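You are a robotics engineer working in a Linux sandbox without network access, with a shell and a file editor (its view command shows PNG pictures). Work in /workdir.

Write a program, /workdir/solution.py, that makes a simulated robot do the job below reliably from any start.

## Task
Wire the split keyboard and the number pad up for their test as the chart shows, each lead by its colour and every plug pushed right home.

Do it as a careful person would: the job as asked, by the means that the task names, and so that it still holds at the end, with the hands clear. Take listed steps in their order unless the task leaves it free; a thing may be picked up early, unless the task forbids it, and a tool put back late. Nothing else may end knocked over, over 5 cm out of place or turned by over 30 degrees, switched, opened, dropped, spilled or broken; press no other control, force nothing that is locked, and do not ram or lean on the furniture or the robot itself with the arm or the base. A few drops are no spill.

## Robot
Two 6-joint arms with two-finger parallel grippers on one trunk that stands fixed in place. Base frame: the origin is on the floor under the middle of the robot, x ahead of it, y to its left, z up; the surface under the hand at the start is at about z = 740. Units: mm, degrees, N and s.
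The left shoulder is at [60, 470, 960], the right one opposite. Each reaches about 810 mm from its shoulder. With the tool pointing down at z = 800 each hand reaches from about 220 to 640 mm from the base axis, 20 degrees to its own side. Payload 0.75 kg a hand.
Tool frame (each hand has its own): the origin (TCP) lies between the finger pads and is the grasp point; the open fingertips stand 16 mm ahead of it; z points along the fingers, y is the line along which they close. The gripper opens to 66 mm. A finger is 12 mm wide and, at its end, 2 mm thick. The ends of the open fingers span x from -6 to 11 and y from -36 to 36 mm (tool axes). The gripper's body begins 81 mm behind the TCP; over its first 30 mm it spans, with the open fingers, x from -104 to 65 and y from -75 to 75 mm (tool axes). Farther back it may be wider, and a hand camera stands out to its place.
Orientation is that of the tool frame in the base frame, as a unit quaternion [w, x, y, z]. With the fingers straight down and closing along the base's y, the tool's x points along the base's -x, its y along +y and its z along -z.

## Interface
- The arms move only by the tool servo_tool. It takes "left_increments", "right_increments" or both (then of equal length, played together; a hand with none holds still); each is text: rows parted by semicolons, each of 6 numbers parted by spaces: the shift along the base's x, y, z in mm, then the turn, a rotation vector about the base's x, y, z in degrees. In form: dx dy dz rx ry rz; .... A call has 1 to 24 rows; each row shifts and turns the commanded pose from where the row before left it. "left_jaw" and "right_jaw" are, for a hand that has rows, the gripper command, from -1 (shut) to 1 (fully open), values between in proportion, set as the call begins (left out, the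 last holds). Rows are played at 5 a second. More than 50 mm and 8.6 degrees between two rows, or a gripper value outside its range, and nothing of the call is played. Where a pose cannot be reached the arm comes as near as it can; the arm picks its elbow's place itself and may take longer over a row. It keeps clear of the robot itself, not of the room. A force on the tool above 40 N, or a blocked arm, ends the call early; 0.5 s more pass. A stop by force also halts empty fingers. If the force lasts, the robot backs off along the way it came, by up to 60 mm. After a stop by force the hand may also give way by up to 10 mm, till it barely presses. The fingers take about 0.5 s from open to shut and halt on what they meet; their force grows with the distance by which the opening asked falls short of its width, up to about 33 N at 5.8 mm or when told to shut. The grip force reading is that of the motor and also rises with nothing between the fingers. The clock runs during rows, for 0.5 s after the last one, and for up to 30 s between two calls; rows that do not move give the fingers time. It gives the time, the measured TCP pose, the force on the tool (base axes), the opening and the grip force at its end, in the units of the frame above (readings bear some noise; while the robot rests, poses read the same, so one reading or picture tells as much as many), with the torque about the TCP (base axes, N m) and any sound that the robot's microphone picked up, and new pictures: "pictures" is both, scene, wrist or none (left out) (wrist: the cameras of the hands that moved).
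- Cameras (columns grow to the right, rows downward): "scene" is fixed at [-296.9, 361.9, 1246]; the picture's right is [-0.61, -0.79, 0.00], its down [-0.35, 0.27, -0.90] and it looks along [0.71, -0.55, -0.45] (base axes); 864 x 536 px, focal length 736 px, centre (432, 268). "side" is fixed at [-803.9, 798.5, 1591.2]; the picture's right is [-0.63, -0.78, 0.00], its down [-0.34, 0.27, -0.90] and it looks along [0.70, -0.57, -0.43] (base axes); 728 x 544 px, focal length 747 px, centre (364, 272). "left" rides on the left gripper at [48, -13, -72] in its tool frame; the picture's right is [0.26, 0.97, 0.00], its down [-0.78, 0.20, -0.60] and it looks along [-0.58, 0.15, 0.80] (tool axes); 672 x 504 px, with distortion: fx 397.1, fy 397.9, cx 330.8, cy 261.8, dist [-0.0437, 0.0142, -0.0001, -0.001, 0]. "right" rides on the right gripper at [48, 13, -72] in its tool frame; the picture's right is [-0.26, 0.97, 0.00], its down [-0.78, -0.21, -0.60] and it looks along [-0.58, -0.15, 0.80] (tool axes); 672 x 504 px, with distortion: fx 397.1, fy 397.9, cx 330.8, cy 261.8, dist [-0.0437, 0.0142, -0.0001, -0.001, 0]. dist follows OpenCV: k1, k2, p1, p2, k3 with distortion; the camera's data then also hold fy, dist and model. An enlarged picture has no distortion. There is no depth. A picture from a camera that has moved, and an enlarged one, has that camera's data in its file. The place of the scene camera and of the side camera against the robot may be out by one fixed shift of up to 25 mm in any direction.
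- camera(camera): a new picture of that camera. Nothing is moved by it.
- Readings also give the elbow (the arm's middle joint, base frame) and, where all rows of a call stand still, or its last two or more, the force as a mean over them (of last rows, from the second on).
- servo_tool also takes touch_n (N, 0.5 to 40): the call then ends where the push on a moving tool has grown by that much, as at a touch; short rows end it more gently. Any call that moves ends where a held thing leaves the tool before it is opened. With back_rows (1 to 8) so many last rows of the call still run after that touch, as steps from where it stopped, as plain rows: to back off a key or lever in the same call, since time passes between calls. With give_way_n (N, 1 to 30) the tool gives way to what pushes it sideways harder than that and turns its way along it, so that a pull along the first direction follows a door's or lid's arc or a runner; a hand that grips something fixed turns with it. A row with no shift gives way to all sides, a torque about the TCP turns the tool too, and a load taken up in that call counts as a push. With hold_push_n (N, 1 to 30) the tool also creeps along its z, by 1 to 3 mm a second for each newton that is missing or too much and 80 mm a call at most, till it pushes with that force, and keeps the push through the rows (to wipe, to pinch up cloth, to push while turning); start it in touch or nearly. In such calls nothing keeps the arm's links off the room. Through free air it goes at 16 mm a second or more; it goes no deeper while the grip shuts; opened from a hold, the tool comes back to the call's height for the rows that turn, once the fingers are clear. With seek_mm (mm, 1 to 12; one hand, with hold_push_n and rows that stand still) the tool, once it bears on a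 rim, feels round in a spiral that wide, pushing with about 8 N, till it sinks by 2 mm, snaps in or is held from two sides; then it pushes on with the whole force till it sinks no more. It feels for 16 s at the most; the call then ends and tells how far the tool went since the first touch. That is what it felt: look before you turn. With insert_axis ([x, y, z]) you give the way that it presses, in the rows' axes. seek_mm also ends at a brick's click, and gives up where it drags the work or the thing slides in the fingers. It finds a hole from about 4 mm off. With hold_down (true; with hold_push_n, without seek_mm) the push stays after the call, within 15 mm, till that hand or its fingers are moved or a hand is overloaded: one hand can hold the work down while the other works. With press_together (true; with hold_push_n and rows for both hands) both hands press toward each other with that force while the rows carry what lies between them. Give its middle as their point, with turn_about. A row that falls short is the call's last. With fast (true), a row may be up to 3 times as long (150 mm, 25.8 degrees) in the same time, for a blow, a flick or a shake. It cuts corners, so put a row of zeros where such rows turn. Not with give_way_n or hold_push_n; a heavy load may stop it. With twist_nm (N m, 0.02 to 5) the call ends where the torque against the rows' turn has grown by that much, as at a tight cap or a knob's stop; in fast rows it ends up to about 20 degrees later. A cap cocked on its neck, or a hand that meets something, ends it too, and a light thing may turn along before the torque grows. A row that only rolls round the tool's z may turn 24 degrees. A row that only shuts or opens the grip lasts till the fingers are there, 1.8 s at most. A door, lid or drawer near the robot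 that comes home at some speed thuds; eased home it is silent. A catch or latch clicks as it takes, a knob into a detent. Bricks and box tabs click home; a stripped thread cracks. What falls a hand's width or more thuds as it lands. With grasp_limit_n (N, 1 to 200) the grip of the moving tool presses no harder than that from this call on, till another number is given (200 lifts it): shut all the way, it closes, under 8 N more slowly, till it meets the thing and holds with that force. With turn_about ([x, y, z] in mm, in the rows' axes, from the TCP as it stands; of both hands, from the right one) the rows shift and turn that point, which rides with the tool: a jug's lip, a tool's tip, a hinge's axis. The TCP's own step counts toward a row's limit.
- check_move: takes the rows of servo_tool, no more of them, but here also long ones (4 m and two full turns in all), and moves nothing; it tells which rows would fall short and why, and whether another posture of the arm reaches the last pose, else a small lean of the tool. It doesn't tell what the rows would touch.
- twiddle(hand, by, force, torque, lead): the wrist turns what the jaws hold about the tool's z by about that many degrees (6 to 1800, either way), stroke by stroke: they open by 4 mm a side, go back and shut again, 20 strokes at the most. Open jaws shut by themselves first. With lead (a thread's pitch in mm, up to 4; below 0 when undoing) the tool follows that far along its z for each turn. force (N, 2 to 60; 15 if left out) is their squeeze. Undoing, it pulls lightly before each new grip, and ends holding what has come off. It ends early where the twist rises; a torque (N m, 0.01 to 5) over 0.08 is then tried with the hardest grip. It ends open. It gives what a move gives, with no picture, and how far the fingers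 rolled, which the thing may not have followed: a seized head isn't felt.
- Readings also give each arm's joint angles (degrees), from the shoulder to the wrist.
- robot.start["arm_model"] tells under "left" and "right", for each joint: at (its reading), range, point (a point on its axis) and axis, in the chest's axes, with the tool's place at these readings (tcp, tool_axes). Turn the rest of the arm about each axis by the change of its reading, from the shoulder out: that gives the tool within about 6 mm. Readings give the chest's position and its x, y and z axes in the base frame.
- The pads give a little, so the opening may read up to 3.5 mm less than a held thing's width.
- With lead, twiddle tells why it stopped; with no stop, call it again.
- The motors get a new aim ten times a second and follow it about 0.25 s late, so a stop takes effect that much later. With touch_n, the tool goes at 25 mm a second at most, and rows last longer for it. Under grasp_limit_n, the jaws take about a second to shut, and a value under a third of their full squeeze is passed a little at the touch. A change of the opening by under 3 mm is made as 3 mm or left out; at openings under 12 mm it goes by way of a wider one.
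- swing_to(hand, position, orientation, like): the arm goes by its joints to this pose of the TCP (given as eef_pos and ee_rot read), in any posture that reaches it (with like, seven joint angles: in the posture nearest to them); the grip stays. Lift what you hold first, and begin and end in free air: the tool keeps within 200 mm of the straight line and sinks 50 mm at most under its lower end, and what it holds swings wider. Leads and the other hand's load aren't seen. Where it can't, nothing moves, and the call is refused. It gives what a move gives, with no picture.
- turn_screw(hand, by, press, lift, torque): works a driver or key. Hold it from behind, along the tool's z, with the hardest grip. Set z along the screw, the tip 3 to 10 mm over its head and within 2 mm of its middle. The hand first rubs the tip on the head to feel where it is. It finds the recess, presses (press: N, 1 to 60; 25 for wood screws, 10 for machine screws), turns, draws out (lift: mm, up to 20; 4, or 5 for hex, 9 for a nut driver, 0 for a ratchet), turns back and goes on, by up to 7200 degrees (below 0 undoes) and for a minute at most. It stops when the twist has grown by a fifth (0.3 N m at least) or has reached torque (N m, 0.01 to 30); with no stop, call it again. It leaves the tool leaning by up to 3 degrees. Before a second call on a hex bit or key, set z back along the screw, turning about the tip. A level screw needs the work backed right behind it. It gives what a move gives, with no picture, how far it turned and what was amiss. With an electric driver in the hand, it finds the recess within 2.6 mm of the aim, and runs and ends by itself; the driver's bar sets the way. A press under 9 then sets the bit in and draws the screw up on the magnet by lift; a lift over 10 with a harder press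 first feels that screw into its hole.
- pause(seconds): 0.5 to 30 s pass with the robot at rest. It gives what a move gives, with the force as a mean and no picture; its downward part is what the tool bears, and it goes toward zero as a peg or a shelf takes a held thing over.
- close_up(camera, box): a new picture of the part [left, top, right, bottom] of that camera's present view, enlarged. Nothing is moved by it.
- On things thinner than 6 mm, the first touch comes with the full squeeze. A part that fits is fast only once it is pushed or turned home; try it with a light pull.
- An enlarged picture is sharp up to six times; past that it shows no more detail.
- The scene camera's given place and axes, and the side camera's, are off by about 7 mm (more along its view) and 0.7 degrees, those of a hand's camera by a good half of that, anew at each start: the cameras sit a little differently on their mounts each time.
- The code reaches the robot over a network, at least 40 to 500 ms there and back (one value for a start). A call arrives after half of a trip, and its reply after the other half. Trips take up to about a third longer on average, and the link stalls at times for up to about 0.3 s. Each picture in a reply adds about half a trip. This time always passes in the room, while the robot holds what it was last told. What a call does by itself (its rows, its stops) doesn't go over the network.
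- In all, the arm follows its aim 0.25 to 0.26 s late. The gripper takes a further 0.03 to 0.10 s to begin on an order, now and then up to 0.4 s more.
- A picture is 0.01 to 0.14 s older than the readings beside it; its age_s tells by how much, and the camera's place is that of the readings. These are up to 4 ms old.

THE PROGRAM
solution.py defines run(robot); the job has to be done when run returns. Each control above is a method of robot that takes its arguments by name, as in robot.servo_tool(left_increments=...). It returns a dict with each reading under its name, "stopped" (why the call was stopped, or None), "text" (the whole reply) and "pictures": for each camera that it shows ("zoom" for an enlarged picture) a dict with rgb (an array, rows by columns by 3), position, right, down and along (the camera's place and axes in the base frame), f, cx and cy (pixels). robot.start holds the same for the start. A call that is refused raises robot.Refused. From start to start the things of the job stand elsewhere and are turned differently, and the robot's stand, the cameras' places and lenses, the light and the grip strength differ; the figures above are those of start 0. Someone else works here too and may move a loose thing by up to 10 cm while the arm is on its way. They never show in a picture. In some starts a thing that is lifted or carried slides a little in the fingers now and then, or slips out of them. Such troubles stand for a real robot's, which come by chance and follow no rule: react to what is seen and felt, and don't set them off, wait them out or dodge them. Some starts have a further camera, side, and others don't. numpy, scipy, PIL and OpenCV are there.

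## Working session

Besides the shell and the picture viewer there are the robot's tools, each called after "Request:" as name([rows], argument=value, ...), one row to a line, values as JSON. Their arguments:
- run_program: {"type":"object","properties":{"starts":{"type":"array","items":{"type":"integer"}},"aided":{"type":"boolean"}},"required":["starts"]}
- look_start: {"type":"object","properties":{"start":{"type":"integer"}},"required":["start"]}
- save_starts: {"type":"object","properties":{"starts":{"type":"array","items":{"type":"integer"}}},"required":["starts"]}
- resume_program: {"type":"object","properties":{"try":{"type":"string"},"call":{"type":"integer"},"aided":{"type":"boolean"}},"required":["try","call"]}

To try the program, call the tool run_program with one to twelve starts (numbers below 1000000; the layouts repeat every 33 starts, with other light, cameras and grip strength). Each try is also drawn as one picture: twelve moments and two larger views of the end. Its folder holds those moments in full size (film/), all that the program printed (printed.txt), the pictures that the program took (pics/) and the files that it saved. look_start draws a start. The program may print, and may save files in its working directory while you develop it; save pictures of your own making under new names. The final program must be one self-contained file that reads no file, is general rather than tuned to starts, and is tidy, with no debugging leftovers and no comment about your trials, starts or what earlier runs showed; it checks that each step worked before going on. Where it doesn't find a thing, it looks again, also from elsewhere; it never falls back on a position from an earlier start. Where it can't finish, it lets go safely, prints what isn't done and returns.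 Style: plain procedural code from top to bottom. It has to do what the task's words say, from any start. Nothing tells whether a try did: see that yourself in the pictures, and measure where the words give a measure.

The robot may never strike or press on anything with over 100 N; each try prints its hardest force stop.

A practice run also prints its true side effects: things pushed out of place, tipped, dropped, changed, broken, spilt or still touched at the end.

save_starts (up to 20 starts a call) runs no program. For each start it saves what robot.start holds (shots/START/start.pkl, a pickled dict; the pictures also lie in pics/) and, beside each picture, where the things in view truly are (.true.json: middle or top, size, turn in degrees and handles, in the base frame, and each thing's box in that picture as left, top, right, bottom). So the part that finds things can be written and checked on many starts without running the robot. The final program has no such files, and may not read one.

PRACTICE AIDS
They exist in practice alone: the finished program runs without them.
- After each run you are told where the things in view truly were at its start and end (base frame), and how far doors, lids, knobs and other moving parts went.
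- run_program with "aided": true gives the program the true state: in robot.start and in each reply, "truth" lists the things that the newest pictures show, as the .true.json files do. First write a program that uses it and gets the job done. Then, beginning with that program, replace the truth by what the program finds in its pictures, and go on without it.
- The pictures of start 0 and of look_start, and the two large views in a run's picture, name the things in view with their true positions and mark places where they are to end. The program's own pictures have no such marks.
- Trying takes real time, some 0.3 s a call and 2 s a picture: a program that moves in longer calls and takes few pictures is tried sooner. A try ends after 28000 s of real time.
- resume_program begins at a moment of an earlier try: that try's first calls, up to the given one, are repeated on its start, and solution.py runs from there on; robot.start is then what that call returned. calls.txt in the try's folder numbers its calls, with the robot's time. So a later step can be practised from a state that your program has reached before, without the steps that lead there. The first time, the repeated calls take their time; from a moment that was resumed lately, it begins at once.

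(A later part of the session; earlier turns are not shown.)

```bash
cd /workdir; cat dev/plugs.py; cat dev/motion.py; cat dev/hooks.py
```

```text
from faces import *  # DEV

# ---------------------------------------------------------------- the plugs
# A plug's frame: origin in its shoulder, where the pin leaves the body; x toward the tip, z up.

TABLE = 740.0
BODY, BOOT = 28.0, 10.0  # the lengths of a plug's body and of the boot behind it
MIDDLE = np.array([-BODY / 2, 0, 0])
CORD = 4.5  # the thickness of a lead
BODIES = {'small jack': (10.87, 10.87), 'large jack': (14.83, 14.83), 'power': (11.86, 11.86),
          'narrow usb': (15, 8.9), 'wide usb': (16, 9.9)}  # width, height
PINS = {'small jack': (14, 3.4, 3.4), 'large jack': (30, 6.25, 6.25), 'power': (9.5, 5.5, 5.5),
        'narrow usb': (6.5, 8.3, 2.6), 'wide usb': (9, 12, 4.6)}  # length, width, height
TINTS = {'red': (1, -1, 0), 'yellow': (0, 1, -1), 'blue': (-1, 0, 1),
         'white': (1 / 3, 1 / 3, 1 / 3), 'black': (-1 / 3, -1 / 3, -1 / 3)}  # mixes of red, green and blue that grow with each colour


def plug_parts(kind):
    """The corner points of the convex parts of a plug: body, boot and pin."""
    (width, height), (length, broad, thick) = BODIES[kind], PINS[kind]
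    angles = np.radians(np.arange(0, 360, 15) + 7.5)
    circle = np.stack([np.cos(angles), np.sin(angles)], 1)

    def ring(x, width, height, radius):
        return np.c_[np.full(len(angles), x), np.sign(circle) * [width / 2 - radius, height / 2 - radius] + radius * circle]

    flat = 'usb' in kind
    bevel = 1.4 if flat else 1.1
    body = [ring(x, width - 2 * less, height - 2 * less, (bevel if flat else width / 2) - less)
            for depth, less in ((0, bevel), (0.3 * bevel, 0.3 * bevel), (bevel, 0)) for x in (-depth, depth - BODY)]
    boot = [ring(x, 2 * radius, 2 * radius, radius) for x, radius in ((-BODY, 3.8), (-BODY - BOOT, 2.8))]
    pin = [ring(x, broad - 2 * less, thick - 2 * less, 0.1 if flat else broad / 2 - less)
           for x, less in ((0, 0), (length - 2, 0), (length, 0.7 if flat else 0.25 * broad))]
    return [np.vstack(part) for part in (body, boot, pin)]


def outline(view, pose, parts, spacing):
    """Points on the visible outline of a plug, their outward directions in the picture, and which lie on the pin."""
    shown = [pixels(view, place(pose, part)).astype(np.float32) for part in parts]
    hulls = [cv2.convexHull(spots, returnPoints=False)[:, 0] for spots in shown]
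    rims = [spots[hull] for spots, hull in zip(shown, hulls)]
    from_ahead = place(inverse(pose), view['pose'][:3, 3])[0] > 0
    rows = []
    for index, (part, hull, rim) in enumerate(zip(parts, hulls, rims)):
        covers = rims[:1] if index else rims[1:2 + from_ahead]
        ring = np.vstack([rim, rim[:1]])
        run = np.r_[0, np.cumsum(norm(np.diff(ring, axis=0), axis=1))]
        for at in np.arange(spacing / 2, run[-1], spacing):
            k = np.searchsorted(run, at) - 1
            share = (at - run[k]) / (run[k + 1] - run[k])
            out = (ring[k + 1] - ring[k])[::-1] * [1, -1] / (run[k + 1] - run[k])
            probe = tuple(map(float, ring[k] + share * (ring[k + 1] - ring[k]) + 2 * out))
            point = part[hull[k]] * (1 - share) + part[hull[(k + 1) % len(hull)]] * share
            if point[0] > 0.5 - BODY - BOOT and all(cv2.pointPolygonTest(cover, probe, False) < 0 for cover in covers):
                rows.append(np.r_[point, out, index])
    rows = np.array(rows)
    return rows[:, :3], rows[:, 3:5], rows[:, 5] == 2


def find_edges(view, colour, spots, outs, on_pin, reach):
    """For each point of an outline: where the nearest sharp edge lies, how sharp it is (0 to 1), and whether it is in view."""
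    steps = np.arange(-int(reach) - 2, int(reach) + 3)
    sides = np.stack([-outs[:, 1], outs[:, 0]], 1)
    grid = spots[:, None] + steps[None, :, None] * outs[:, None]
    rgb = np.mean([cv2.remap(view['soft'], (grid + k * sides[:, None]).astype(np.float32), None, cv2.INTER_LINEAR,
                             borderMode=cv2.BORDER_REPLICATE) for k in (-3, -1.5, 0, 1.5, 3)], 0)
    level, own = rgb.mean(2), rgb @ TINTS[colour]
    fall = np.where(on_pin[:, None], abs(level[:, :-2] - level[:, 2:]), own[:, :-2] - own[:, 2:]) / (level.mean(1, keepdims=True) + 15)
    crests = np.clip(fall[:, 1:-1], 0, None) * (fall[:, 1:-1] >= fall[:, :-2]) * (fall[:, 1:-1] > fall[:, 2:])
    best = np.argmax(np.sqrt(crests) * np.exp(-0.5 * (steps[2:-2] / reach) ** 2), 1)
    rows = np.arange(len(spots))
    before, at, after = (fall[rows, best + k] for k in range(3))
    offset = steps[2:-2][best] + np.clip(0.5 * (before - after) / (before - 2 * at + after - 1e-9), -1, 1)
    shown = sample(view['clear'], spots[:, None] + np.array([-3, 3])[:, None] * outs[:, None]).min(1) > 0.99
    return spots + outs * offset[:, None], shown * crests[rows, best] ** 2 / (crests[rows, best] ** 2 + 0.06 ** 2), shown


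def fit_plug(view, kind, colour, guess, doubt):
    """The pose of a plug from its outline, and the share of that outline that the picture bears out."""
    parts, middle, step = plug_parts(kind), frame(origin=MIDDLE), np.zeros(6)

    def posed(step):
        return guess @ middle @ nudge(step) @ inverse(middle)

    def offsets(step):
        return ((pixels(view, place(posed(step), points)) - edges) * outs).sum(1) / scale

    for reach in (3, 2, 1.5, 1, 0.6, 0.4):
        scale = view['focal'][0] / norm(posed(step)[:3, 3] - view['pose'][:3, 3])
        points, outs, on_pin = outline(view, posed(step), parts, 1.2 * scale)
        edges, sharp, shown = find_edges(view, colour, pixels(view, place(posed(step), points)), outs, on_pin, max(2, reach * scale))
        weight = sharp * np.where(on_pin, 0.6 if 'usb' in kind else 0.3, 1) / (reach / 4)
        step = solve(lambda step: (offsets(step) * weight)[:, None], step, doubt, 2)
    return posed(step), (sharp * np.exp(-0.5 * (offsets(step) / max(0.25, 0.9 / scale)) ** 2)).sum() / max(shown.sum(), 0.3 * len(shown))


def table_map(view, plane, low, high, density=1):
    """The view as it falls on a part of a frame's x-y plane (rows along x), and where it is clear."""
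    x, y = np.meshgrid(*[np.arange(start, end, 1 / density) for start, end in zip(low, high)], indexing='ij')
    spots = pixels(view, place(plane, np.stack([x, y, 0 * x], -1)))
    return sample(view['rgb'], spots), cv2.erode(np.float32(sample(view['clear'], spots) > 0.99), np.ones((3, 3)))


def colour_share(rgb, clear, colour):
    """From 0 to 1: whether a pixel of a map of the table may have a lead's colour."""
    light = rgb.mean(2)
    if colour not in ('white', 'black'):
        return clear * np.clip((rgb @ TINTS[colour] / (light + 8) - (0.5 if colour == 'red' else 0.3)) / 0.2, 0, 1)
    plain = clear * np.clip((0.45 - np.ptp(rgb, axis=2) / (light + 15)) / 0.1, 0, 1)
    sign = 1 if colour == 'white' else -1
    even = cv2.morphologyEx(clear * sign * np.log((cv2.blur(light, (3, 3)) + 8) / (np.median(light) + 8)), cv2.MORPH_CLOSE, np.ones((7, 7)))
    return plain * np.clip((cv2.morphologyEx(even, cv2.MORPH_TOPHAT, np.ones((35, 35))) - 0.08) / 0.15, 0, 1)


def spot_plugs(view, kind, colour, low, high):
    """Where plugs of a colour seem to lie in a part of the table: (score, pose), the best first."""
    width, height = BODIES[kind]
    level, eye = TABLE + height / 2, view['pose'][:3, 3]
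    rgb, clear = table_map(view, frame(origin=(0, 0, level)), low, high)
    own = np.float32(colour_share(rgb, clear, colour))
    seeds = 2 * np.argwhere(cv2.blur(own, (5, 5))[::2, ::2] > 0.6)
    if not len(seeds):
        return []
    rgb = cv2.GaussianBlur(rgb, (0, 0), 0.7)
    rise = np.stack(np.gradient(rgb @ TINTS[colour]), -1) / (rgb.mean(2, keepdims=True) + 10)
    rise = cv2.GaussianBlur(np.float32(clear[..., None] * rise / np.hypot(norm(rise, axis=2, keepdims=True), 0.07)), (0, 0), 0.8)
    layers, nearby = np.dstack([rise, own, 1 - clear]), cv2.dilate(cv2.blur(own, (3, 3)), np.ones((15, 15)))
    # Edges of the plug seen from above: place along it, half-width there, half-height there; ends have a half-width of zero.
    end = BODY / 2
    edges = [(x, width / 2, height / 2) for x in np.linspace(3 - end, end - 3, 5)]
    edges += [(-end - x, radius, radius) for x, radius in ((6, 3.2), (14, CORD / 2), (20, CORD / 2))]
    slopes, yaws = (seeds + low - eye[:2]) / (eye[2] - level), np.radians(np.arange(0, 360, 6))
    scores = np.zeros((len(seeds), len(yaws)))
    for k, yaw in enumerate(yaws):
        along, across = turn([0, 0, yaw])[:2, :2].T

        def at(points, image=layers):
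            return sample(image, (seeds[:, None] + points)[..., ::-1])

        def falling(points, out):
            seen = at(points)
            return np.clip(-seen[..., :2] @ out, 0, 1) + 0.25 * seen[..., 3]

        x, side, top = np.transpose(edges)
        slant = abs(slopes @ across)[:, None]
        reach = np.where((side != top) & ('usb' in kind), side + 0.8 * top * slant, np.hypot(side, top * slant))
        flanks = [falling(x[:, None] * along + sign * reach[..., None] * across, sign * across) for sign in (-1, 1)]
        reach = end + 0.3 * height * abs(slopes @ along)[:, None, None]
        corners = np.outer((-1, 1), across) * (width / 2 - 2)
        ends = [falling(sign * reach * along + corners, sign * along).mean(1) for sign in (-1, 1)]
        filled = at(np.outer((-9, -3, 3, 9), along))[..., 2:].sum(2).mean(1)
        cord = at(np.outer((-1, 1), along) * (end + 42), nearby) @ (1, -1)
        parts = [flank[:, :5].mean(1) for flank in flanks] + [np.mean(flanks, (0, 2), where=np.arange(8) > 4), np.mean(ends, 0)]
        scores[:, k] = np.prod(parts, 0) ** 0.25 * filled * (1 + 0.1 * cord)
    best, found = scores.max(1), []
    for index in np.argsort(-best)[:np.sum(best > 0.35)]:
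        if all(norm(seeds[index] - seeds[other]) > 16 for other in found):
            found.append(index)
    return [(best[k], frame(turn([0, 0, yaws[scores[k].argmax()]]), np.r_[seeds[k] + low, level]) @ frame(origin=-MIDDLE))
            for k in found]


def level_frame(pose):
    return frame(turn([0, 0, np.radians(heading(pose))]), pose[:3, 3])


def clutter_around(plug, views):
    """The points, in a plug's level frame, where other things have sharp edges; the first view that shows a place counts."""
    parts = [place(plug['pose'], part) for part in plug_parts(plug['kind'])]
    sharp, known = False, False
    for view in views:
        rgb, clear = table_map(hiding(view, parts, 0.4), level_frame(plug['pose']), (-160, -120), (60, 120), 2)
        steep = 2 * np.hypot(*np.gradient(np.log(cv2.GaussianBlur(rgb, (0, 0), 0.7) + 12), axis=(0, 1))).max(2)
        clear = cv2.erode(clear, np.ones((2, 2))) > 0
        sharp, known = np.where(known, sharp, clear & (steep > 0.13)), known | clear
    return np.argwhere(sharp) / 2 + (-160, -120)
from fingers import *  # DEV

# ---------------------------------------------------------------- moving the arms

DOWN = np.diag([-1.0, 1.0, -1.0])
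JOINTS = [0, 1, 3, 4, 5, 6]  # which of the seven angles that are read belong to joints that move
SLACK = np.radians([0.6, 1.3, 0.85, 0.55, 0.3, 0.3])  # how far a joint's aim can swing before friction lets it follow
STIFFNESS = np.array([80, 250, 225, 55, 110, 35]) * 1000.0  # N mm a radian
OPEN = 66.0
GRIPPER = np.array(list(itertools.product((-104, 65), (-75, 75), (-81, -111))))  # the corners of its body, in the tool frame


def hand_pose(position, yaw=0.0, tilt=0.0, lean=0.0):
    """Fingers down, tilted forward, leant to the side and then turned about the vertical (degrees)."""
    yaw, tilt, lean = np.radians([yaw, tilt, lean])
    return frame(turn([0, 0, yaw]) @ turn([lean, 0, 0]) @ turn([0, -tilt, 0]) @ DOWN, position)


def read_pose(reply, side):
    return frame(Rotation.from_quat(np.roll(reply[side + '_ee_rot'], -1)).as_matrix(), reply[side + '_eef_pos'])


def make_arm(robot, side):
    model, chest = robot.start['arm_model'][side], np.array(robot.start['chest position'])
    axes = np.array(model['axis'])[JOINTS]
    pose = read_pose(robot.start, side)
    mount = inverse(pose) @ make_view(robot.start['pictures'][side])['pose']
    arm = {'robot': robot, 'side': side, 'axes': axes / norm(axes, axis=1)[:, None],
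           'pivots': np.array(model['point'])[JOINTS] + chest, 'rest': np.radians(model['at'])[JOINTS],
           'limits': np.radians(model['range'])[JOINTS].T,
           'tool': frame(Rotation.from_matrix(np.array(model['tool_axes']).T).as_matrix(), model['tcp'] + chest),
           'aim': pose, 'sag': np.zeros(6), 'snaps': 0, 'wall': -np.inf,
           'stated mount': mount, 'mount': mount, 'view': make_view(robot.start['pictures'][side])}
    note(arm, robot.start)
    return arm


def note(arm, reply):
    """Takes over the readings of a reply."""
    side = arm['side']
    arm['pose'], arm['width'] = read_pose(reply, side), reply[side + '_width']
    arm['force'] = np.array(reply.get(side + '_mean force', reply[side + '_force']))
    arm['joints'] = joints_for(arm, arm['pose'], np.radians(reply[side + '_joint angles'])[JOINTS])[0]


def pose_for(arm, joints):
    """The tool's pose at these joint angles, and how it moves with each of them."""
    pose, axes, pivots = np.eye(4), [], []
    for axis, pivot, swing in zip(arm['axes'], arm['pivots'], turn(arm['axes'] * (joints - arm['rest'])[:, None])):
        axes.append(pose[:3, :3] @ axis)
        pivots.append(place(pose, pivot))
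        pose = pose @ frame(swing, pivot - swing @ pivot)
    pose = pose @ arm['tool']
    return pose, np.vstack([np.cross(axes, pose[:3, 3] - pivots).T, np.transpose(axes)])


def difference(start, end):
    """The shift and the turn from one pose to another, in the base's axes."""
    return np.r_[end[:3, 3] - start[:3, 3], turn_vector(end[:3, :3] @ start[:3, :3].T)]


def joints_for(arm, pose, joints):
    """The joint angles for a pose that lie nearest to the given ones, and whether they reach it."""
    scale = np.array([1, 1, 1, 200, 200, 200.0])
    for _ in range(50):
        now, slope = pose_for(arm, joints)
        miss, slope = difference(now, pose) * scale, slope * scale[:, None]
        if norm(miss) < 0.002:
            break
        damping = np.eye(6) * (1 + 10 * norm(miss))
        joints = np.clip(joints + np.linalg.solve(slope.T @ slope + damping, slope.T @ miss), *arm['limits'])
    return joints, norm(miss) < 0.1


def can_reach(arm, pose):
    """Whether the arm reaches a pose in its usual posture, with room in every joint, clear of its own stand and of the wall."""
    if pose[2, 3] < 800 and pose[0, 3] < 258 + 45 * pose[0, 2] + 200 * min(0, pose[0, 2]):
        return False
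    if place(pose, GRIPPER)[:, 1].min() < arm['wall'] + 5:
        return False
    out, sense = pose[:3, 3] - arm['pivots'][0], arm['axes'][0, 2]
    swing = np.degrees(np.arctan2(out[1], out[0])) * sense
    joints, reached = joints_for(arm, pose, np.radians([swing, 30, 90, 0, 55, swing - sense * heading(pose)]))
    room = np.minimum(joints - arm['limits'][0], arm['limits'][1] - joints)
    return reached and room.min() > np.radians(4) and joints[4] > np.radians(8)


def route(start, end, stride):
    """Evenly spaced poses up to end; the hand turns about the vertical by way of straight ahead."""
    yaws = np.radians([heading(start), heading(end)])
    first, last = (turn([0, 0, -yaw]) @ pose[:3, :3] for yaw, pose in zip(yaws, (start, end)))
    rest, shift = turn_vector(last @ first.T), end[:3, 3] - start[:3, 3]
    count = int(max(norm(shift) / stride, np.degrees(abs(yaws[1] - yaws[0]) + norm(rest)) / 8)) + 1
    return [frame(turn([0, 0, np.interp(share, (0, 1), yaws)]) @ turn(share * rest) @ first, start[:3, 3] + share * shift)
            for share in np.arange(1, count + 1) / count]


def play(arm, poses, opening=None, **options):
    """Plays the poses as rows. Gives the reply of the last call."""
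    side = arm['side']
    if opening is not None:
        options[side + '_jaw'] = float(np.clip(2 * opening / OPEN - 1, -1, 1))
    for first in range(0, len(poses), 24):
        part = [arm['aim']] + poses[first:first + 24]
        rows = [difference(a, b) * [1, 1, 1, *np.degrees([1, 1, 1])] for a, b in zip(part, part[1:])]
        options[side + '_increments'] = '; '.join(' '.join('%.4f' % value for value in row) for row in rows)
        reply = arm['robot'].servo_tool(**options)
        note(arm, reply)
        halted = reply['stopped'] or 'out of reach' in reply['text']
        arm['aim'] = arm['pose'] if halted else part[-1]
        arm['snaps'] += 'snap' in reply['text']
        trace_move(arm, reply, options, len(rows))  # DEV
        if halted:
            reply['stopped'] = halted
            break
    return reply


def aim_for(arm, joints, change, push=(0, 0, 0)):
    """What to command so that the soft joints, coming by this change, rest at these angles and give this push."""
    load = pose_for(arm, joints)[1][:3].T @ push
    way = np.clip(change / np.radians(0.08), -1, 1)
    return pose_for(arm, joints + arm['sag'] + way * SLACK / 2 + load / STIFFNESS)[0]


def go(arm, *targets, opening=None, stride=45, push=(0, 0, 0), free=True):
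    """Moves through the targets; in free air it learns from how the joints lag. Gives the reply."""
    poses, before, joints, start = [], arm['joints'], arm['joints'], arm['pose']
    for target in targets:
        for pose in route(start, target, 100):
            coming, joints = joints, joints_for(arm, pose, joints)[0]
        change, start = joints - coming, target
        poses += route(poses[-1] if poses else arm['aim'], aim_for(arm, joints, change, push), stride)
    reply = play(arm, poses + poses[-1:], opening)
    if free and not reply['stopped']:
        lag = joints_for(arm, arm['aim'], arm['joints'])[0] - arm['joints']
        way = np.where(abs(change) > np.radians(0.3), change, arm['joints'] - before)
        followed = (abs(arm['joints'] - before) > np.radians(0.12)) & (abs(way) > np.radians(0.12))
        sag = np.where(followed, lag - np.sign(way) * SLACK / 2, np.clip(arm['sag'], lag - SLACK / 2, lag + SLACK / 2))
        arm['sag'] += (sag - arm['sag']) * np.interp(np.degrees(abs(joints - before).max()), (3, 20), (0.5, 1))
    return reply


def settle(arm, target, within, tries=3, point=(0, 0, 0), **options):
    """Goes to the target and corrects till a point of the tool lies within so many millimetres along each axis."""
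    for _ in range(tries):
        go(arm, target, **options)
        if (abs(place(arm['pose'], point) - place(target, point)) < within).all():
            break


def look(arm, point=None, zoom=1.0):
    """A picture of the hand's camera; with a point, enlarged around that."""
    side = arm['side']
    if point is None:
        view = make_view(arm['robot'].camera(camera=side)['pictures'][side])
    else:
        size = np.array(arm['view']['grey'].shape[::-1])
        spot = pixels({**arm['view'], 'pose': arm['pose'] @ arm['mount']}, point)
        corner = np.clip(spot - size / zoom / 2, 0, size - size / zoom)
        box = [int(value) for value in np.r_[corner, corner + size / zoom]]
        view = make_view(arm['robot'].close_up(camera=side, box=box)['pictures']['zoom'])
    view['hand'] = view['pose'] @ inverse(arm['stated mount'])
    view['pose'] = view['hand'] @ arm['mount']
    view = hiding(view, [place(view['hand'], finger) for finger in both_fingers(FINGER, arm['width'])], 0.4)
    trace_view(arm, view)  # DEV
    return view
"""Development hooks: logging, picture keeping, checkpoints."""
import sys, os, time, pickle, cv2, numpy as np
np.set_printoptions(precision=2, suppress=True, linewidth=200)
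D = {'calls': 0, 'views': 0, 'out': None, 't0': time.time(), 'truth': {}, 'moves': []}
def say(*a):
    if D['out'] is None: D['out'] = open('out.txt', 'w', buffering=1)
    print(*[('%.2f' % x if isinstance(x, (float, np.floating)) else x) for x in a], file=D['out'])
def six(T, ref=None):
    from scipy.spatial.transform import Rotation
    if ref is not None: T = np.linalg.inv(ref) @ T
    return np.r_[T[:3, 3], np.degrees(Rotation.from_matrix(T[:3, :3]).as_rotvec())]
def trace_move(arm, reply, options, rows):
    extra = [l for l in reply['text'].split('\n') if not l.startswith(('time', 'left_', 'right_', 'chest', 'left joints', 'right joints'))]
    extra = [l[:90] for l in extra if not l.startswith('stops so far')]; opt = {k: v for k, v in options.items() if 'increments' not in k and 'jaw' not in k}
    say('    #%d %s' % (D['calls'], arm['side'][0]), rows, 'at', arm['pose'][:3, 3], 'aim', arm['aim'][:3, 3] - arm['pose'][:3, 3], 'F', np.round(arm['force']), 'w', arm['width'], opt or '', *extra, 't%.0f/%.0f' % (reply['time'], time.time() - D['t0']))
    D['moves'].append((D['calls'], arm['side'], arm['pose'], arm['aim'], arm['joints'], arm['force']))
def trace_view(arm, view):
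    os.makedirs('v', exist_ok=True)
    n = view['n'] = D['calls']
    cv2.imwrite('v/%04d.png' % n, view['rgb'][:, :, ::-1].astype(np.uint8), [cv2.IMWRITE_PNG_COMPRESSION, 1])
    meta = {k: v for k, v in view.items() if k not in ('rgb', 'soft', 'grey', 'clear')}
    meta.update(side=arm['side'], width=arm['width'], joints=arm['joints'], truth=D.get('last truth'))
    pickle.dump(meta, open('v/%04d.pkl' % n, 'wb'))
def jot(view, tag, **data):
    with open('marks.pkl', 'ab') as f: pickle.dump((view.get('n'), tag, data), f)
class Spy:
    def __init__(s, robot): s.robot = robot; s.start = robot.start; s.Refused = robot.Refused
    def __getattr__(s, name):
        if name.startswith('__'): raise AttributeError(name)
        f = getattr(s.robot, name)
        def call(**k):
            D['calls'] += 1
            r = f(**k)
            if r.get('truth'): D['last truth'] = r['truth']
            return r
        return call
    def __reduce__(s): return (int, (0,))
def checkpoint(name, state):
    pickle.dump((state, D['calls']), open('cp_%04d_%s.pkl' % (D['calls'], name.replace(' ', '_')), 'wb'))
    say('CHECKPOINT', D['calls'], name)
def restore(robot):
    """If this is a resumed try, the checkpoint whose readings match."""
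    import glob
    if robot.start['time'] < 1: return None
    want = open('/workdir/tmp/resume.txt').read().split()
    start = os.getcwd().split('_start')[-1]
    path = [p for p in want if '_start%s/' % start in p][0]
    state, D['calls'] = pickle.load(open(path, 'rb'))
    for arm in state['arms'].values(): arm['robot'] = robot
    say('RESUMED', path)
    return state
```

```bash
cd /workdir; cat dev/faces.py; cat dev/fingers.py
```

```text
"""Wires the split keyboard and the number pad up for their test, as the chart shows.

All seeing is done with the hands' cameras. Lengths are in millimetres; a pose is a 4 x 4 matrix in the base frame.
"""
import itertools

import cv2
import numpy as np
from numpy.linalg import inv as inverse, norm
from PIL import Image, ImageDraw, ImageFont
from scipy.spatial.transform import Rotation
import sys; sys.path.insert(0, '/workdir/dev'); from hooks import *  # DEV

# ---------------------------------------------------------------- geometry and pictures


def turn(vector):
    return Rotation.from_rotvec(vector).as_matrix()


def turn_vector(matrix):
    return Rotation.from_matrix(matrix).as_rotvec()


def frame(axes=np.eye(3), origin=(0, 0, 0)):
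    pose = np.eye(4)
    pose[:3, :3], pose[:3, 3] = axes, origin
    return pose


def nudge(step):
    """A small change of pose, from a shift and a rotation vector."""
    return frame(turn(step[3:]), step[:3])


def gap(start, end):
    """The step of the nudge that takes one frame to the other."""
    change = inverse(start) @ end
    return np.r_[change[:3, 3], turn_vector(change[:3, :3])]


def place(pose, points):
    return np.asarray(points, float) @ pose[:3, :3].T + pose[:3, 3]


def moved(pose, shift):
    return frame(pose[:3, :3], pose[:3, 3] + shift)


def heading(pose):
    """The turn of a hand or a plug about the vertical, in degrees."""
    return np.degrees(np.arctan2(-pose[0, 1], pose[1, 1]))


def solve(misses, step, doubt, rounds=4):
    """Robust least squares: misses gives rows of errors in units of their noise; step is expected within doubt of zero."""
    for _ in range(rounds):
        now = misses(step)
        slope = np.stack([(misses(step + 1e-3 * unit) - now).ravel() * 1e3 for unit in np.diag(doubt)], 1)
        change = np.zeros(len(step))
        for width in (8, 4, 2):
            left = now + (slope @ change).reshape(now.shape)
            weighted = slope.T * np.repeat(1 / (1 + (left ** 2).sum(1) / width ** 2), now.shape[1])
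            change = -np.linalg.solve(weighted @ slope + np.eye(len(step)), weighted @ now.ravel() + step / doubt)
        step = step + change * doubt
    return step


def make_view(picture):
    """A picture with its camera's data; 'clear' is 1 where nothing on the hand hides the view."""
    rgb = picture['rgb'].astype(np.float32)
    axes = np.array([picture['right'], picture['down'], picture['along']]).T
    return {'rgb': rgb, 'soft': cv2.GaussianBlur(rgb, (0, 0), 1.0), 'grey': rgb.mean(axis=2),
            'clear': np.ones(rgb.shape[:2], np.float32),
            'pose': frame(Rotation.from_matrix(axes).as_matrix(), picture['position']),
            'focal': np.array([picture['f'], picture.get('fy', picture['f'])]),
            'centre': np.array([picture['cx'], picture['cy']]),
            'dist': np.array(picture.get('dist', np.zeros(5)), float)}


def pixels(view, points):
    local = place(inverse(view['pose']), points)
    flat = np.clip(local[..., :2] / np.maximum(local[..., 2:], 1.0), -2, 2)
    x, y = flat[..., 0], flat[..., 1]
    k1, k2, p1, p2, k3 = view['dist']
    r2 = x * x + y * y
    radial = 1 + r2 * (k1 + r2 * (k2 + r2 * k3))
    bent = np.stack([x * radial + 2 * p1 * x * y + p2 * (r2 + 2 * x * x),
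                     y * radial + p1 * (r2 + 2 * y * y) + 2 * p2 * x * y], -1)
    return bent * view['focal'] + view['centre']


def sample(image, spots):
    return cv2.remap(image, spots.astype(np.float32), None, cv2.INTER_LINEAR)


def hiding(view, solids, margin):
    """The view, less what these convex solids hide; the margin is in millimetres at the fingertips."""
    hidden = np.zeros(view['clear'].shape, np.uint8)
    for corners in solids:
        cv2.fillConvexPoly(hidden, cv2.convexHull(np.int32(np.round(pixels(view, corners)))), 1)
    size = 2 * int(margin * view['focal'][0] / 95) + 1
    return {**view, 'clear': view['clear'] * (cv2.dilate(hidden, np.ones((size, size))) == 0)}


# ---------------------------------------------------------------- the faces of the devices
# A face's frame: origin in its middle, level with the sockets; x into the device, z up.
# Sockets: kind and place across. Words: place across and down, width, height. Screws and plate: half their width.

MOUTHS = {'small jack': (4.7, 4.7), 'large jack': (7.6, 7.6), 'power': (6.7, 6.7),
          'narrow usb': (9.6, 3.7), 'wide usb': (13.2, 5.7)}
FACES = {
    'right half': {'sockets': {'LINK': ('small jack', 35)}, 'screws': 55,
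                   'words': [('LINK', 20.05, -0.22, 13.8, 4.5)]},
    'left half': {'sockets': {'LINK': ('small jack', -35), 'USB': ('narrow usb', 35)}, 'screws': 55,
                  'words': [('LINK', -19.7, -0.22, 13.8, 4.5), ('USB', 20.1, -0.22, 13.6, 4.6)]},
    'number pad': {'sockets': {'USB': ('narrow usb', 10)}, 'screws': 41,
                   'words': [('USB', -5.15, -0.22, 13.6, 4.6)]},
    'tester': {'sockets': {'PAD': ('wide usb', -72), 'KEYS': ('wide usb', -24),
                           'MIC': ('large jack', 24), 'POWER': ('power', 72)}, 'plate': 96,
               'words': [('PAD', -71.8, -15.3, 21.4, 7.6), ('KEYS', -23.9, -15.3, 28.7, 7.8),
                         ('MIC', 23.9, -15.3, 19.1, 7.8), ('POWER', 71.9, -15.2, 32.2, 6.2),
                         ('KEY', -50.4, 25, 23.9, 8.3), ('MATRIX', -12, 25, 44.9, 8.3), ('TESTER', 38.5, 25, 48, 8.3)]},
    'microphone': {'sockets': {'OUT': ('large jack', 0)}, 'plate': 28.05,
                   'words': [('OUT', 0.05, -15.3, 23, 7.8), ('MICROPHONE', -0.2, 25.05, 49.9, 5.4)]},
    'supply': {'sockets': {'OUT': ('power', 0)}, 'plate': 31,
               'words': [('OUT', 0.05, -15.3, 23, 7.8), ('SUPPLY', -8, 25.2, 37.5, 6.8)]},
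}
FINE = 6.0  # pixels a millimetre, in pictures of a face


def on_face(across, down, depth=0.0):
    return np.array([depth, -across, -down], float)


def face_marks(device):
    """What there is to know a face by: for each mark its name, its centre, its look and how exactly it can be placed."""
    face, marks = FACES[device], []

    def add(name, centre, ink, error):
        look = -cv2.GaussianBlur(ink.astype(np.float32), (0, 0), 0.25 * FINE)
        marks.append({'name': name, 'centre': centre, 'look': look, 'error': error})

    def canvas(width, height):
        return np.meshgrid(*[np.arange(-int(size * FINE / 2), int(size * FINE / 2) + 1) / FINE for size in (width, height)])

    def soft(inside):
        return np.clip(inside * FINE + 0.5, 0, 1)

    def oval(width, height, margin):
        u, v = canvas(width + 2 * margin, height + 2 * margin)
        return soft((1 - np.hypot(2 * u / width, 2 * v / height)) * height / 2)

    for text, across, down, width, height in face['words']:
        sheet = Image.new('L', (90 * len(text), 130))
        ImageDraw.Draw(sheet).text((10, 10), text, 255, ImageFont.load_default(80), stroke_width=2)
        size = (int(width * FINE / 2) * 2 + 1, int(height * FINE / 2) * 2 + 1)
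        ink = np.array(sheet.crop(sheet.getbbox()).resize(size, Image.BOX)) / 255
        add('word', on_face(across, down), np.pad(ink, int(1.5 * FINE)), 0.2)
    for kind, across in face['sockets'].values():
        width, height = MOUTHS[kind]
        u, v = canvas(width + 4, height + 4)
        slot = soft(width / 2 - abs(u)) * soft(height / 2 - abs(v))
        add('mouth', on_face(across, 0), slot if 'usb' in kind else oval(width, height, 2), 0.06)
    if 'screws' in face:
        for side, (depth, height) in itertools.product((-1, 1), ((5, 3), (99, 2))):
            add('screw', on_face(side * face['screws'], -11.65, depth), oval(4.5, height, 1.3), 0.15)
    else:
        u, v = canvas(8, 8)
        for side, (level, end) in itertools.product((-1, 1), ((-24.1, -1), (33.65, 1))):
            add('corner', on_face(side * (face['plate'] - 2), level), 1 - soft(2 - side * u) * soft(2 - end * v), 0.1)
    return marks


def flatten(view, layer, face, centre, half_size, density=FINE):
    """A layer of the view as it falls on a plane parallel to the face, around a centre."""
    u, v = np.meshgrid(*[np.arange(-half, half + 1) / density for half in half_size])
    return sample(view[layer], pixels(view, place(face, centre + np.stack([0 * u, -u, -v], -1))))


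def half_size_of(mark):
    return np.array(mark['look'].shape[::-1]) // 2


def view_of(views, face, mark):
    """The first of the views that shows the mark, or None."""
    return next((view for view in views
                 if flatten(view, 'clear', face, mark['centre'], half_size_of(mark) // 3, FINE / 3).mean() > 0.9), None)


def likeness(view, face, mark, reach, density=FINE):
    """How like the mark the picture is, for each shift within reach."""
    half = np.ceil(half_size_of(mark) * density / FINE).astype(int)
    look = cv2.resize(mark['look'], tuple(2 * half + 1), interpolation=cv2.INTER_AREA)
    seen = flatten(view, 'grey', face, mark['centre'], half + np.round(np.array(reach) * density).astype(int), density)
    contrast = cv2.matchTemplate(seen, look - look.mean(), cv2.TM_CCORR) / (look.std() * look.size)
    return cv2.matchTemplate(seen, look, cv2.TM_CCOEFF_NORMED) * np.clip(contrast / 3, 0, 1)


def peak(score):
    """Where a map of scores is highest, counted from its middle, and how high."""
    row, column = np.unravel_index(np.argmax(score), score.shape)
    at = np.array([column, row], float)
    for axis, line in enumerate((score[row], score[:, column])):
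        i = int(at[axis])
        if 0 < i < len(line) - 1:
            at[axis] += 0.5 * (line[i - 1] - line[i + 1]) / (line[i - 1] - 2 * line[i] + line[i + 1] - 1e-9)
    return at - np.array(score.shape[::-1]) // 2, score[row, column]


def vote(view, face, marks, reach, density=1.5):
    """The face, slid in its plane to where most of its marks are seen, and how strongly they agree."""
    slack = np.ones((3, 3))
    total = sum(cv2.dilate(np.clip(likeness(view, face, mark, reach, density) - 0.3, 0, 1) ** 2, slack) * mark['look'].size ** 0.25
                for mark in marks if mark['centre'][0] < 50)
    shift, score = peak(cv2.blur(total, slack.shape))
    return face @ frame(origin=on_face(*shift / density)), score


def fit_face(views, face, marks, reaches, least, doubt, prior=None):
    """The face's pose from its marks, in views from one place; also the marks that agree, with their scores, and how many are in view."""
    prior = face if prior is None else prior
    eye = views[0]['pose'][:3, 3]
    for reach in reaches:
        shown = [(mark, view) for mark in marks if (view := view_of(views, face, mark))]
        found = [(mark, *peak(likeness(view, face, mark, (reach, reach)))) for mark, view in shown]
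        found = [(mark, shift / FINE, score) for mark, shift, score in found if score > least]
        if not found:
            return face, [], len(shown)
        centres = np.array([mark['centre'] for mark, _, _ in found])
        errors = np.array([[mark['error'] * max(1, reach)] for mark, _, _ in found])
        seen = place(face, [mark['centre'] + on_face(*shift) for mark, shift, _ in found])

        def misses(step):
            back = inverse(prior @ nudge(step))
            start, rays = place(back, eye), (seen - eye) @ back[:3, :3].T
            return (centres - start - rays * (centres[:, :1] - start[0]) / rays[:, :1])[:, 1:]

        step = solve(lambda step: misses(step) / errors, gap(prior, face), doubt)
        face = prior @ nudge(step)
    D['misses'] = [(m['name'], m['centre'], miss, s) for (m, _, s), miss in zip(found, misses(step))]  # DEV
    return face, [(mark, score) for (mark, _, score), miss in zip(found, misses(step)) if norm(miss) < 0.7], len(shown)


def seek_face(view, marks, guess, spread):
    """Searches for a face within a spread (depth, across, down) of a guess. Gives its pose and a quality from 0 to 1."""
    ray = guess[:3, 3] - view['pose'][:3, 3]
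    steps = int(np.ceil(spread[0] / ray[0] / 0.07))
    tried = [vote(view, moved(guess, ray * (np.exp(0.07 * step) - 1)) @ frame(turn([roll, 0, 0])), marks, spread[1:])
             for step in range(-steps, steps + 1) for roll in np.radians([-6, -3, 0, 3, 6])]
    doubt = np.r_[20, 20, 20, np.radians([3, 3, 6])]
    fits = []
    for face, _ in sorted(tried, key=lambda trial: -trial[1])[:4]:
        prior = frame(guess[:3, :3], face[:3, 3])
        face = fit_face([view], face, [mark for mark in marks if mark['centre'][0] < 50], (3, 2), 0.55, doubt, prior)[0]
        face, found, shown = fit_face([view], face, marks, (8, 2, 1), 0.55, doubt, prior)
        fits.append((face, sum(score for _, score in found) / max(shown, 5, 0.5 * len(marks))))
    return max(fits, key=lambda fit: fit[1])


def face_patches(views, face, marks):
    """Small pieces of the picture of a face, to know it again by when the fingers hide most of it."""
    patches = []
    for mark in marks:
        wide, high = half_size_of(mark)
        pieces = max(1, round(wide / (3.5 * FINE))) if mark['name'] == 'word' else 1
        for piece in range(pieces):
            patch = {**mark, 'centre': mark['centre'] + on_face((2 * piece + 1 - pieces) * wide / pieces / FINE, 0),
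                     'look': mark['look'][:, :2 * (wide // pieces) + 1], 'error': 0.06 if mark['name'] == 'mouth' else 0.1}
            if view := view_of(views, face, patch):
                patch['look'] = flatten(view, 'grey', face, patch['centre'], half_size_of(patch))
                if patch['look'].std() > 2 and patch['look'].min() > 0:
                    patches.append(patch)
    return patches
from plugs import *  # DEV

# ---------------------------------------------------------------- the fingers, in the tool frame

TOE, HEEL = np.array([-2.1, 0, 15.7]), np.array([7.6, 0, 16])  # the corners of a fingertip, far from the camera and near it
PINCH = np.array([2.75, 0, 11.5])  # where the axis of a held plug passes between the fingertips
FINGER = np.array([TOE, HEEL, (-2.1, 2.1, 15.7), (7.6, 2.1, 16), (-9, 1.9, -4), (11.9, 10.2, -4), (-19.5, 4.8, -34),
                   (16, 3.4, -24), (16.2, 18.3, -24), (-28, 7, -58), (20, 7, -50), (22, 36, -58)])  # y counts from its pad


def both_fingers(points, width):
    return [(points + (0, width / 2, 0)) * (1, side, 1) for side in (1, -1)]


def fit_mount(view, width):
    """The camera's true place on the hand, from the outline of the fingertips in a view given in the tool frame, and a quality."""
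    near, far = both_fingers(FINGER[[[4, 0], [0, 1], [3, 5]]], width)
    lines = np.vstack([near, far[:, ::-1]])
    points = (lines[:, :1] + np.diff(lines, axis=1) * np.linspace(0.1, 0.9, 12)[:, None]).reshape(-1, 3)
    along = np.diff(pixels(view, lines), axis=1)[:, 0]
    outs = np.repeat(along[:, ::-1] * [1, -1] / norm(along, axis=1)[:, None], 12, 0)
    local = place(inverse(view['pose']), points)
    shifts = np.mgrid[-11:11.1:0.8, -11:11.1:0.8, -18:18.1:2].reshape(3, -1).T
    spots = pixels(view, place(view['pose'], local + shifts[:, None]))
    light = np.log(view['soft'].mean(2) + 8)
    contrast = np.clip(sample(light, spots + 3 * outs) - sample(light, spots - 3 * outs), -0.2, 0.2).mean(1)
    step = np.r_[shifts[contrast.argmax()], 0, 0, 0]

    def seen(step):
        return pixels(view, place(view['pose'] @ nudge(step), local))

    def misses(step):
        return (((seen(step) - edges) * outs).sum(1) * sharp * 4 / reach)[:, None]

    for reach in (6, 4, 3):
        edges, sharp, _ = find_edges(view, 'black', seen(step), outs, np.zeros(len(outs), bool), reach)
        step = solve(misses, step, np.r_[4, 4, 6, np.radians([0.3] * 3)], 2)
    return view['pose'] @ inverse(nudge(step)), np.mean(sharp * (abs(misses(step)[:, 0]) < 1))
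```

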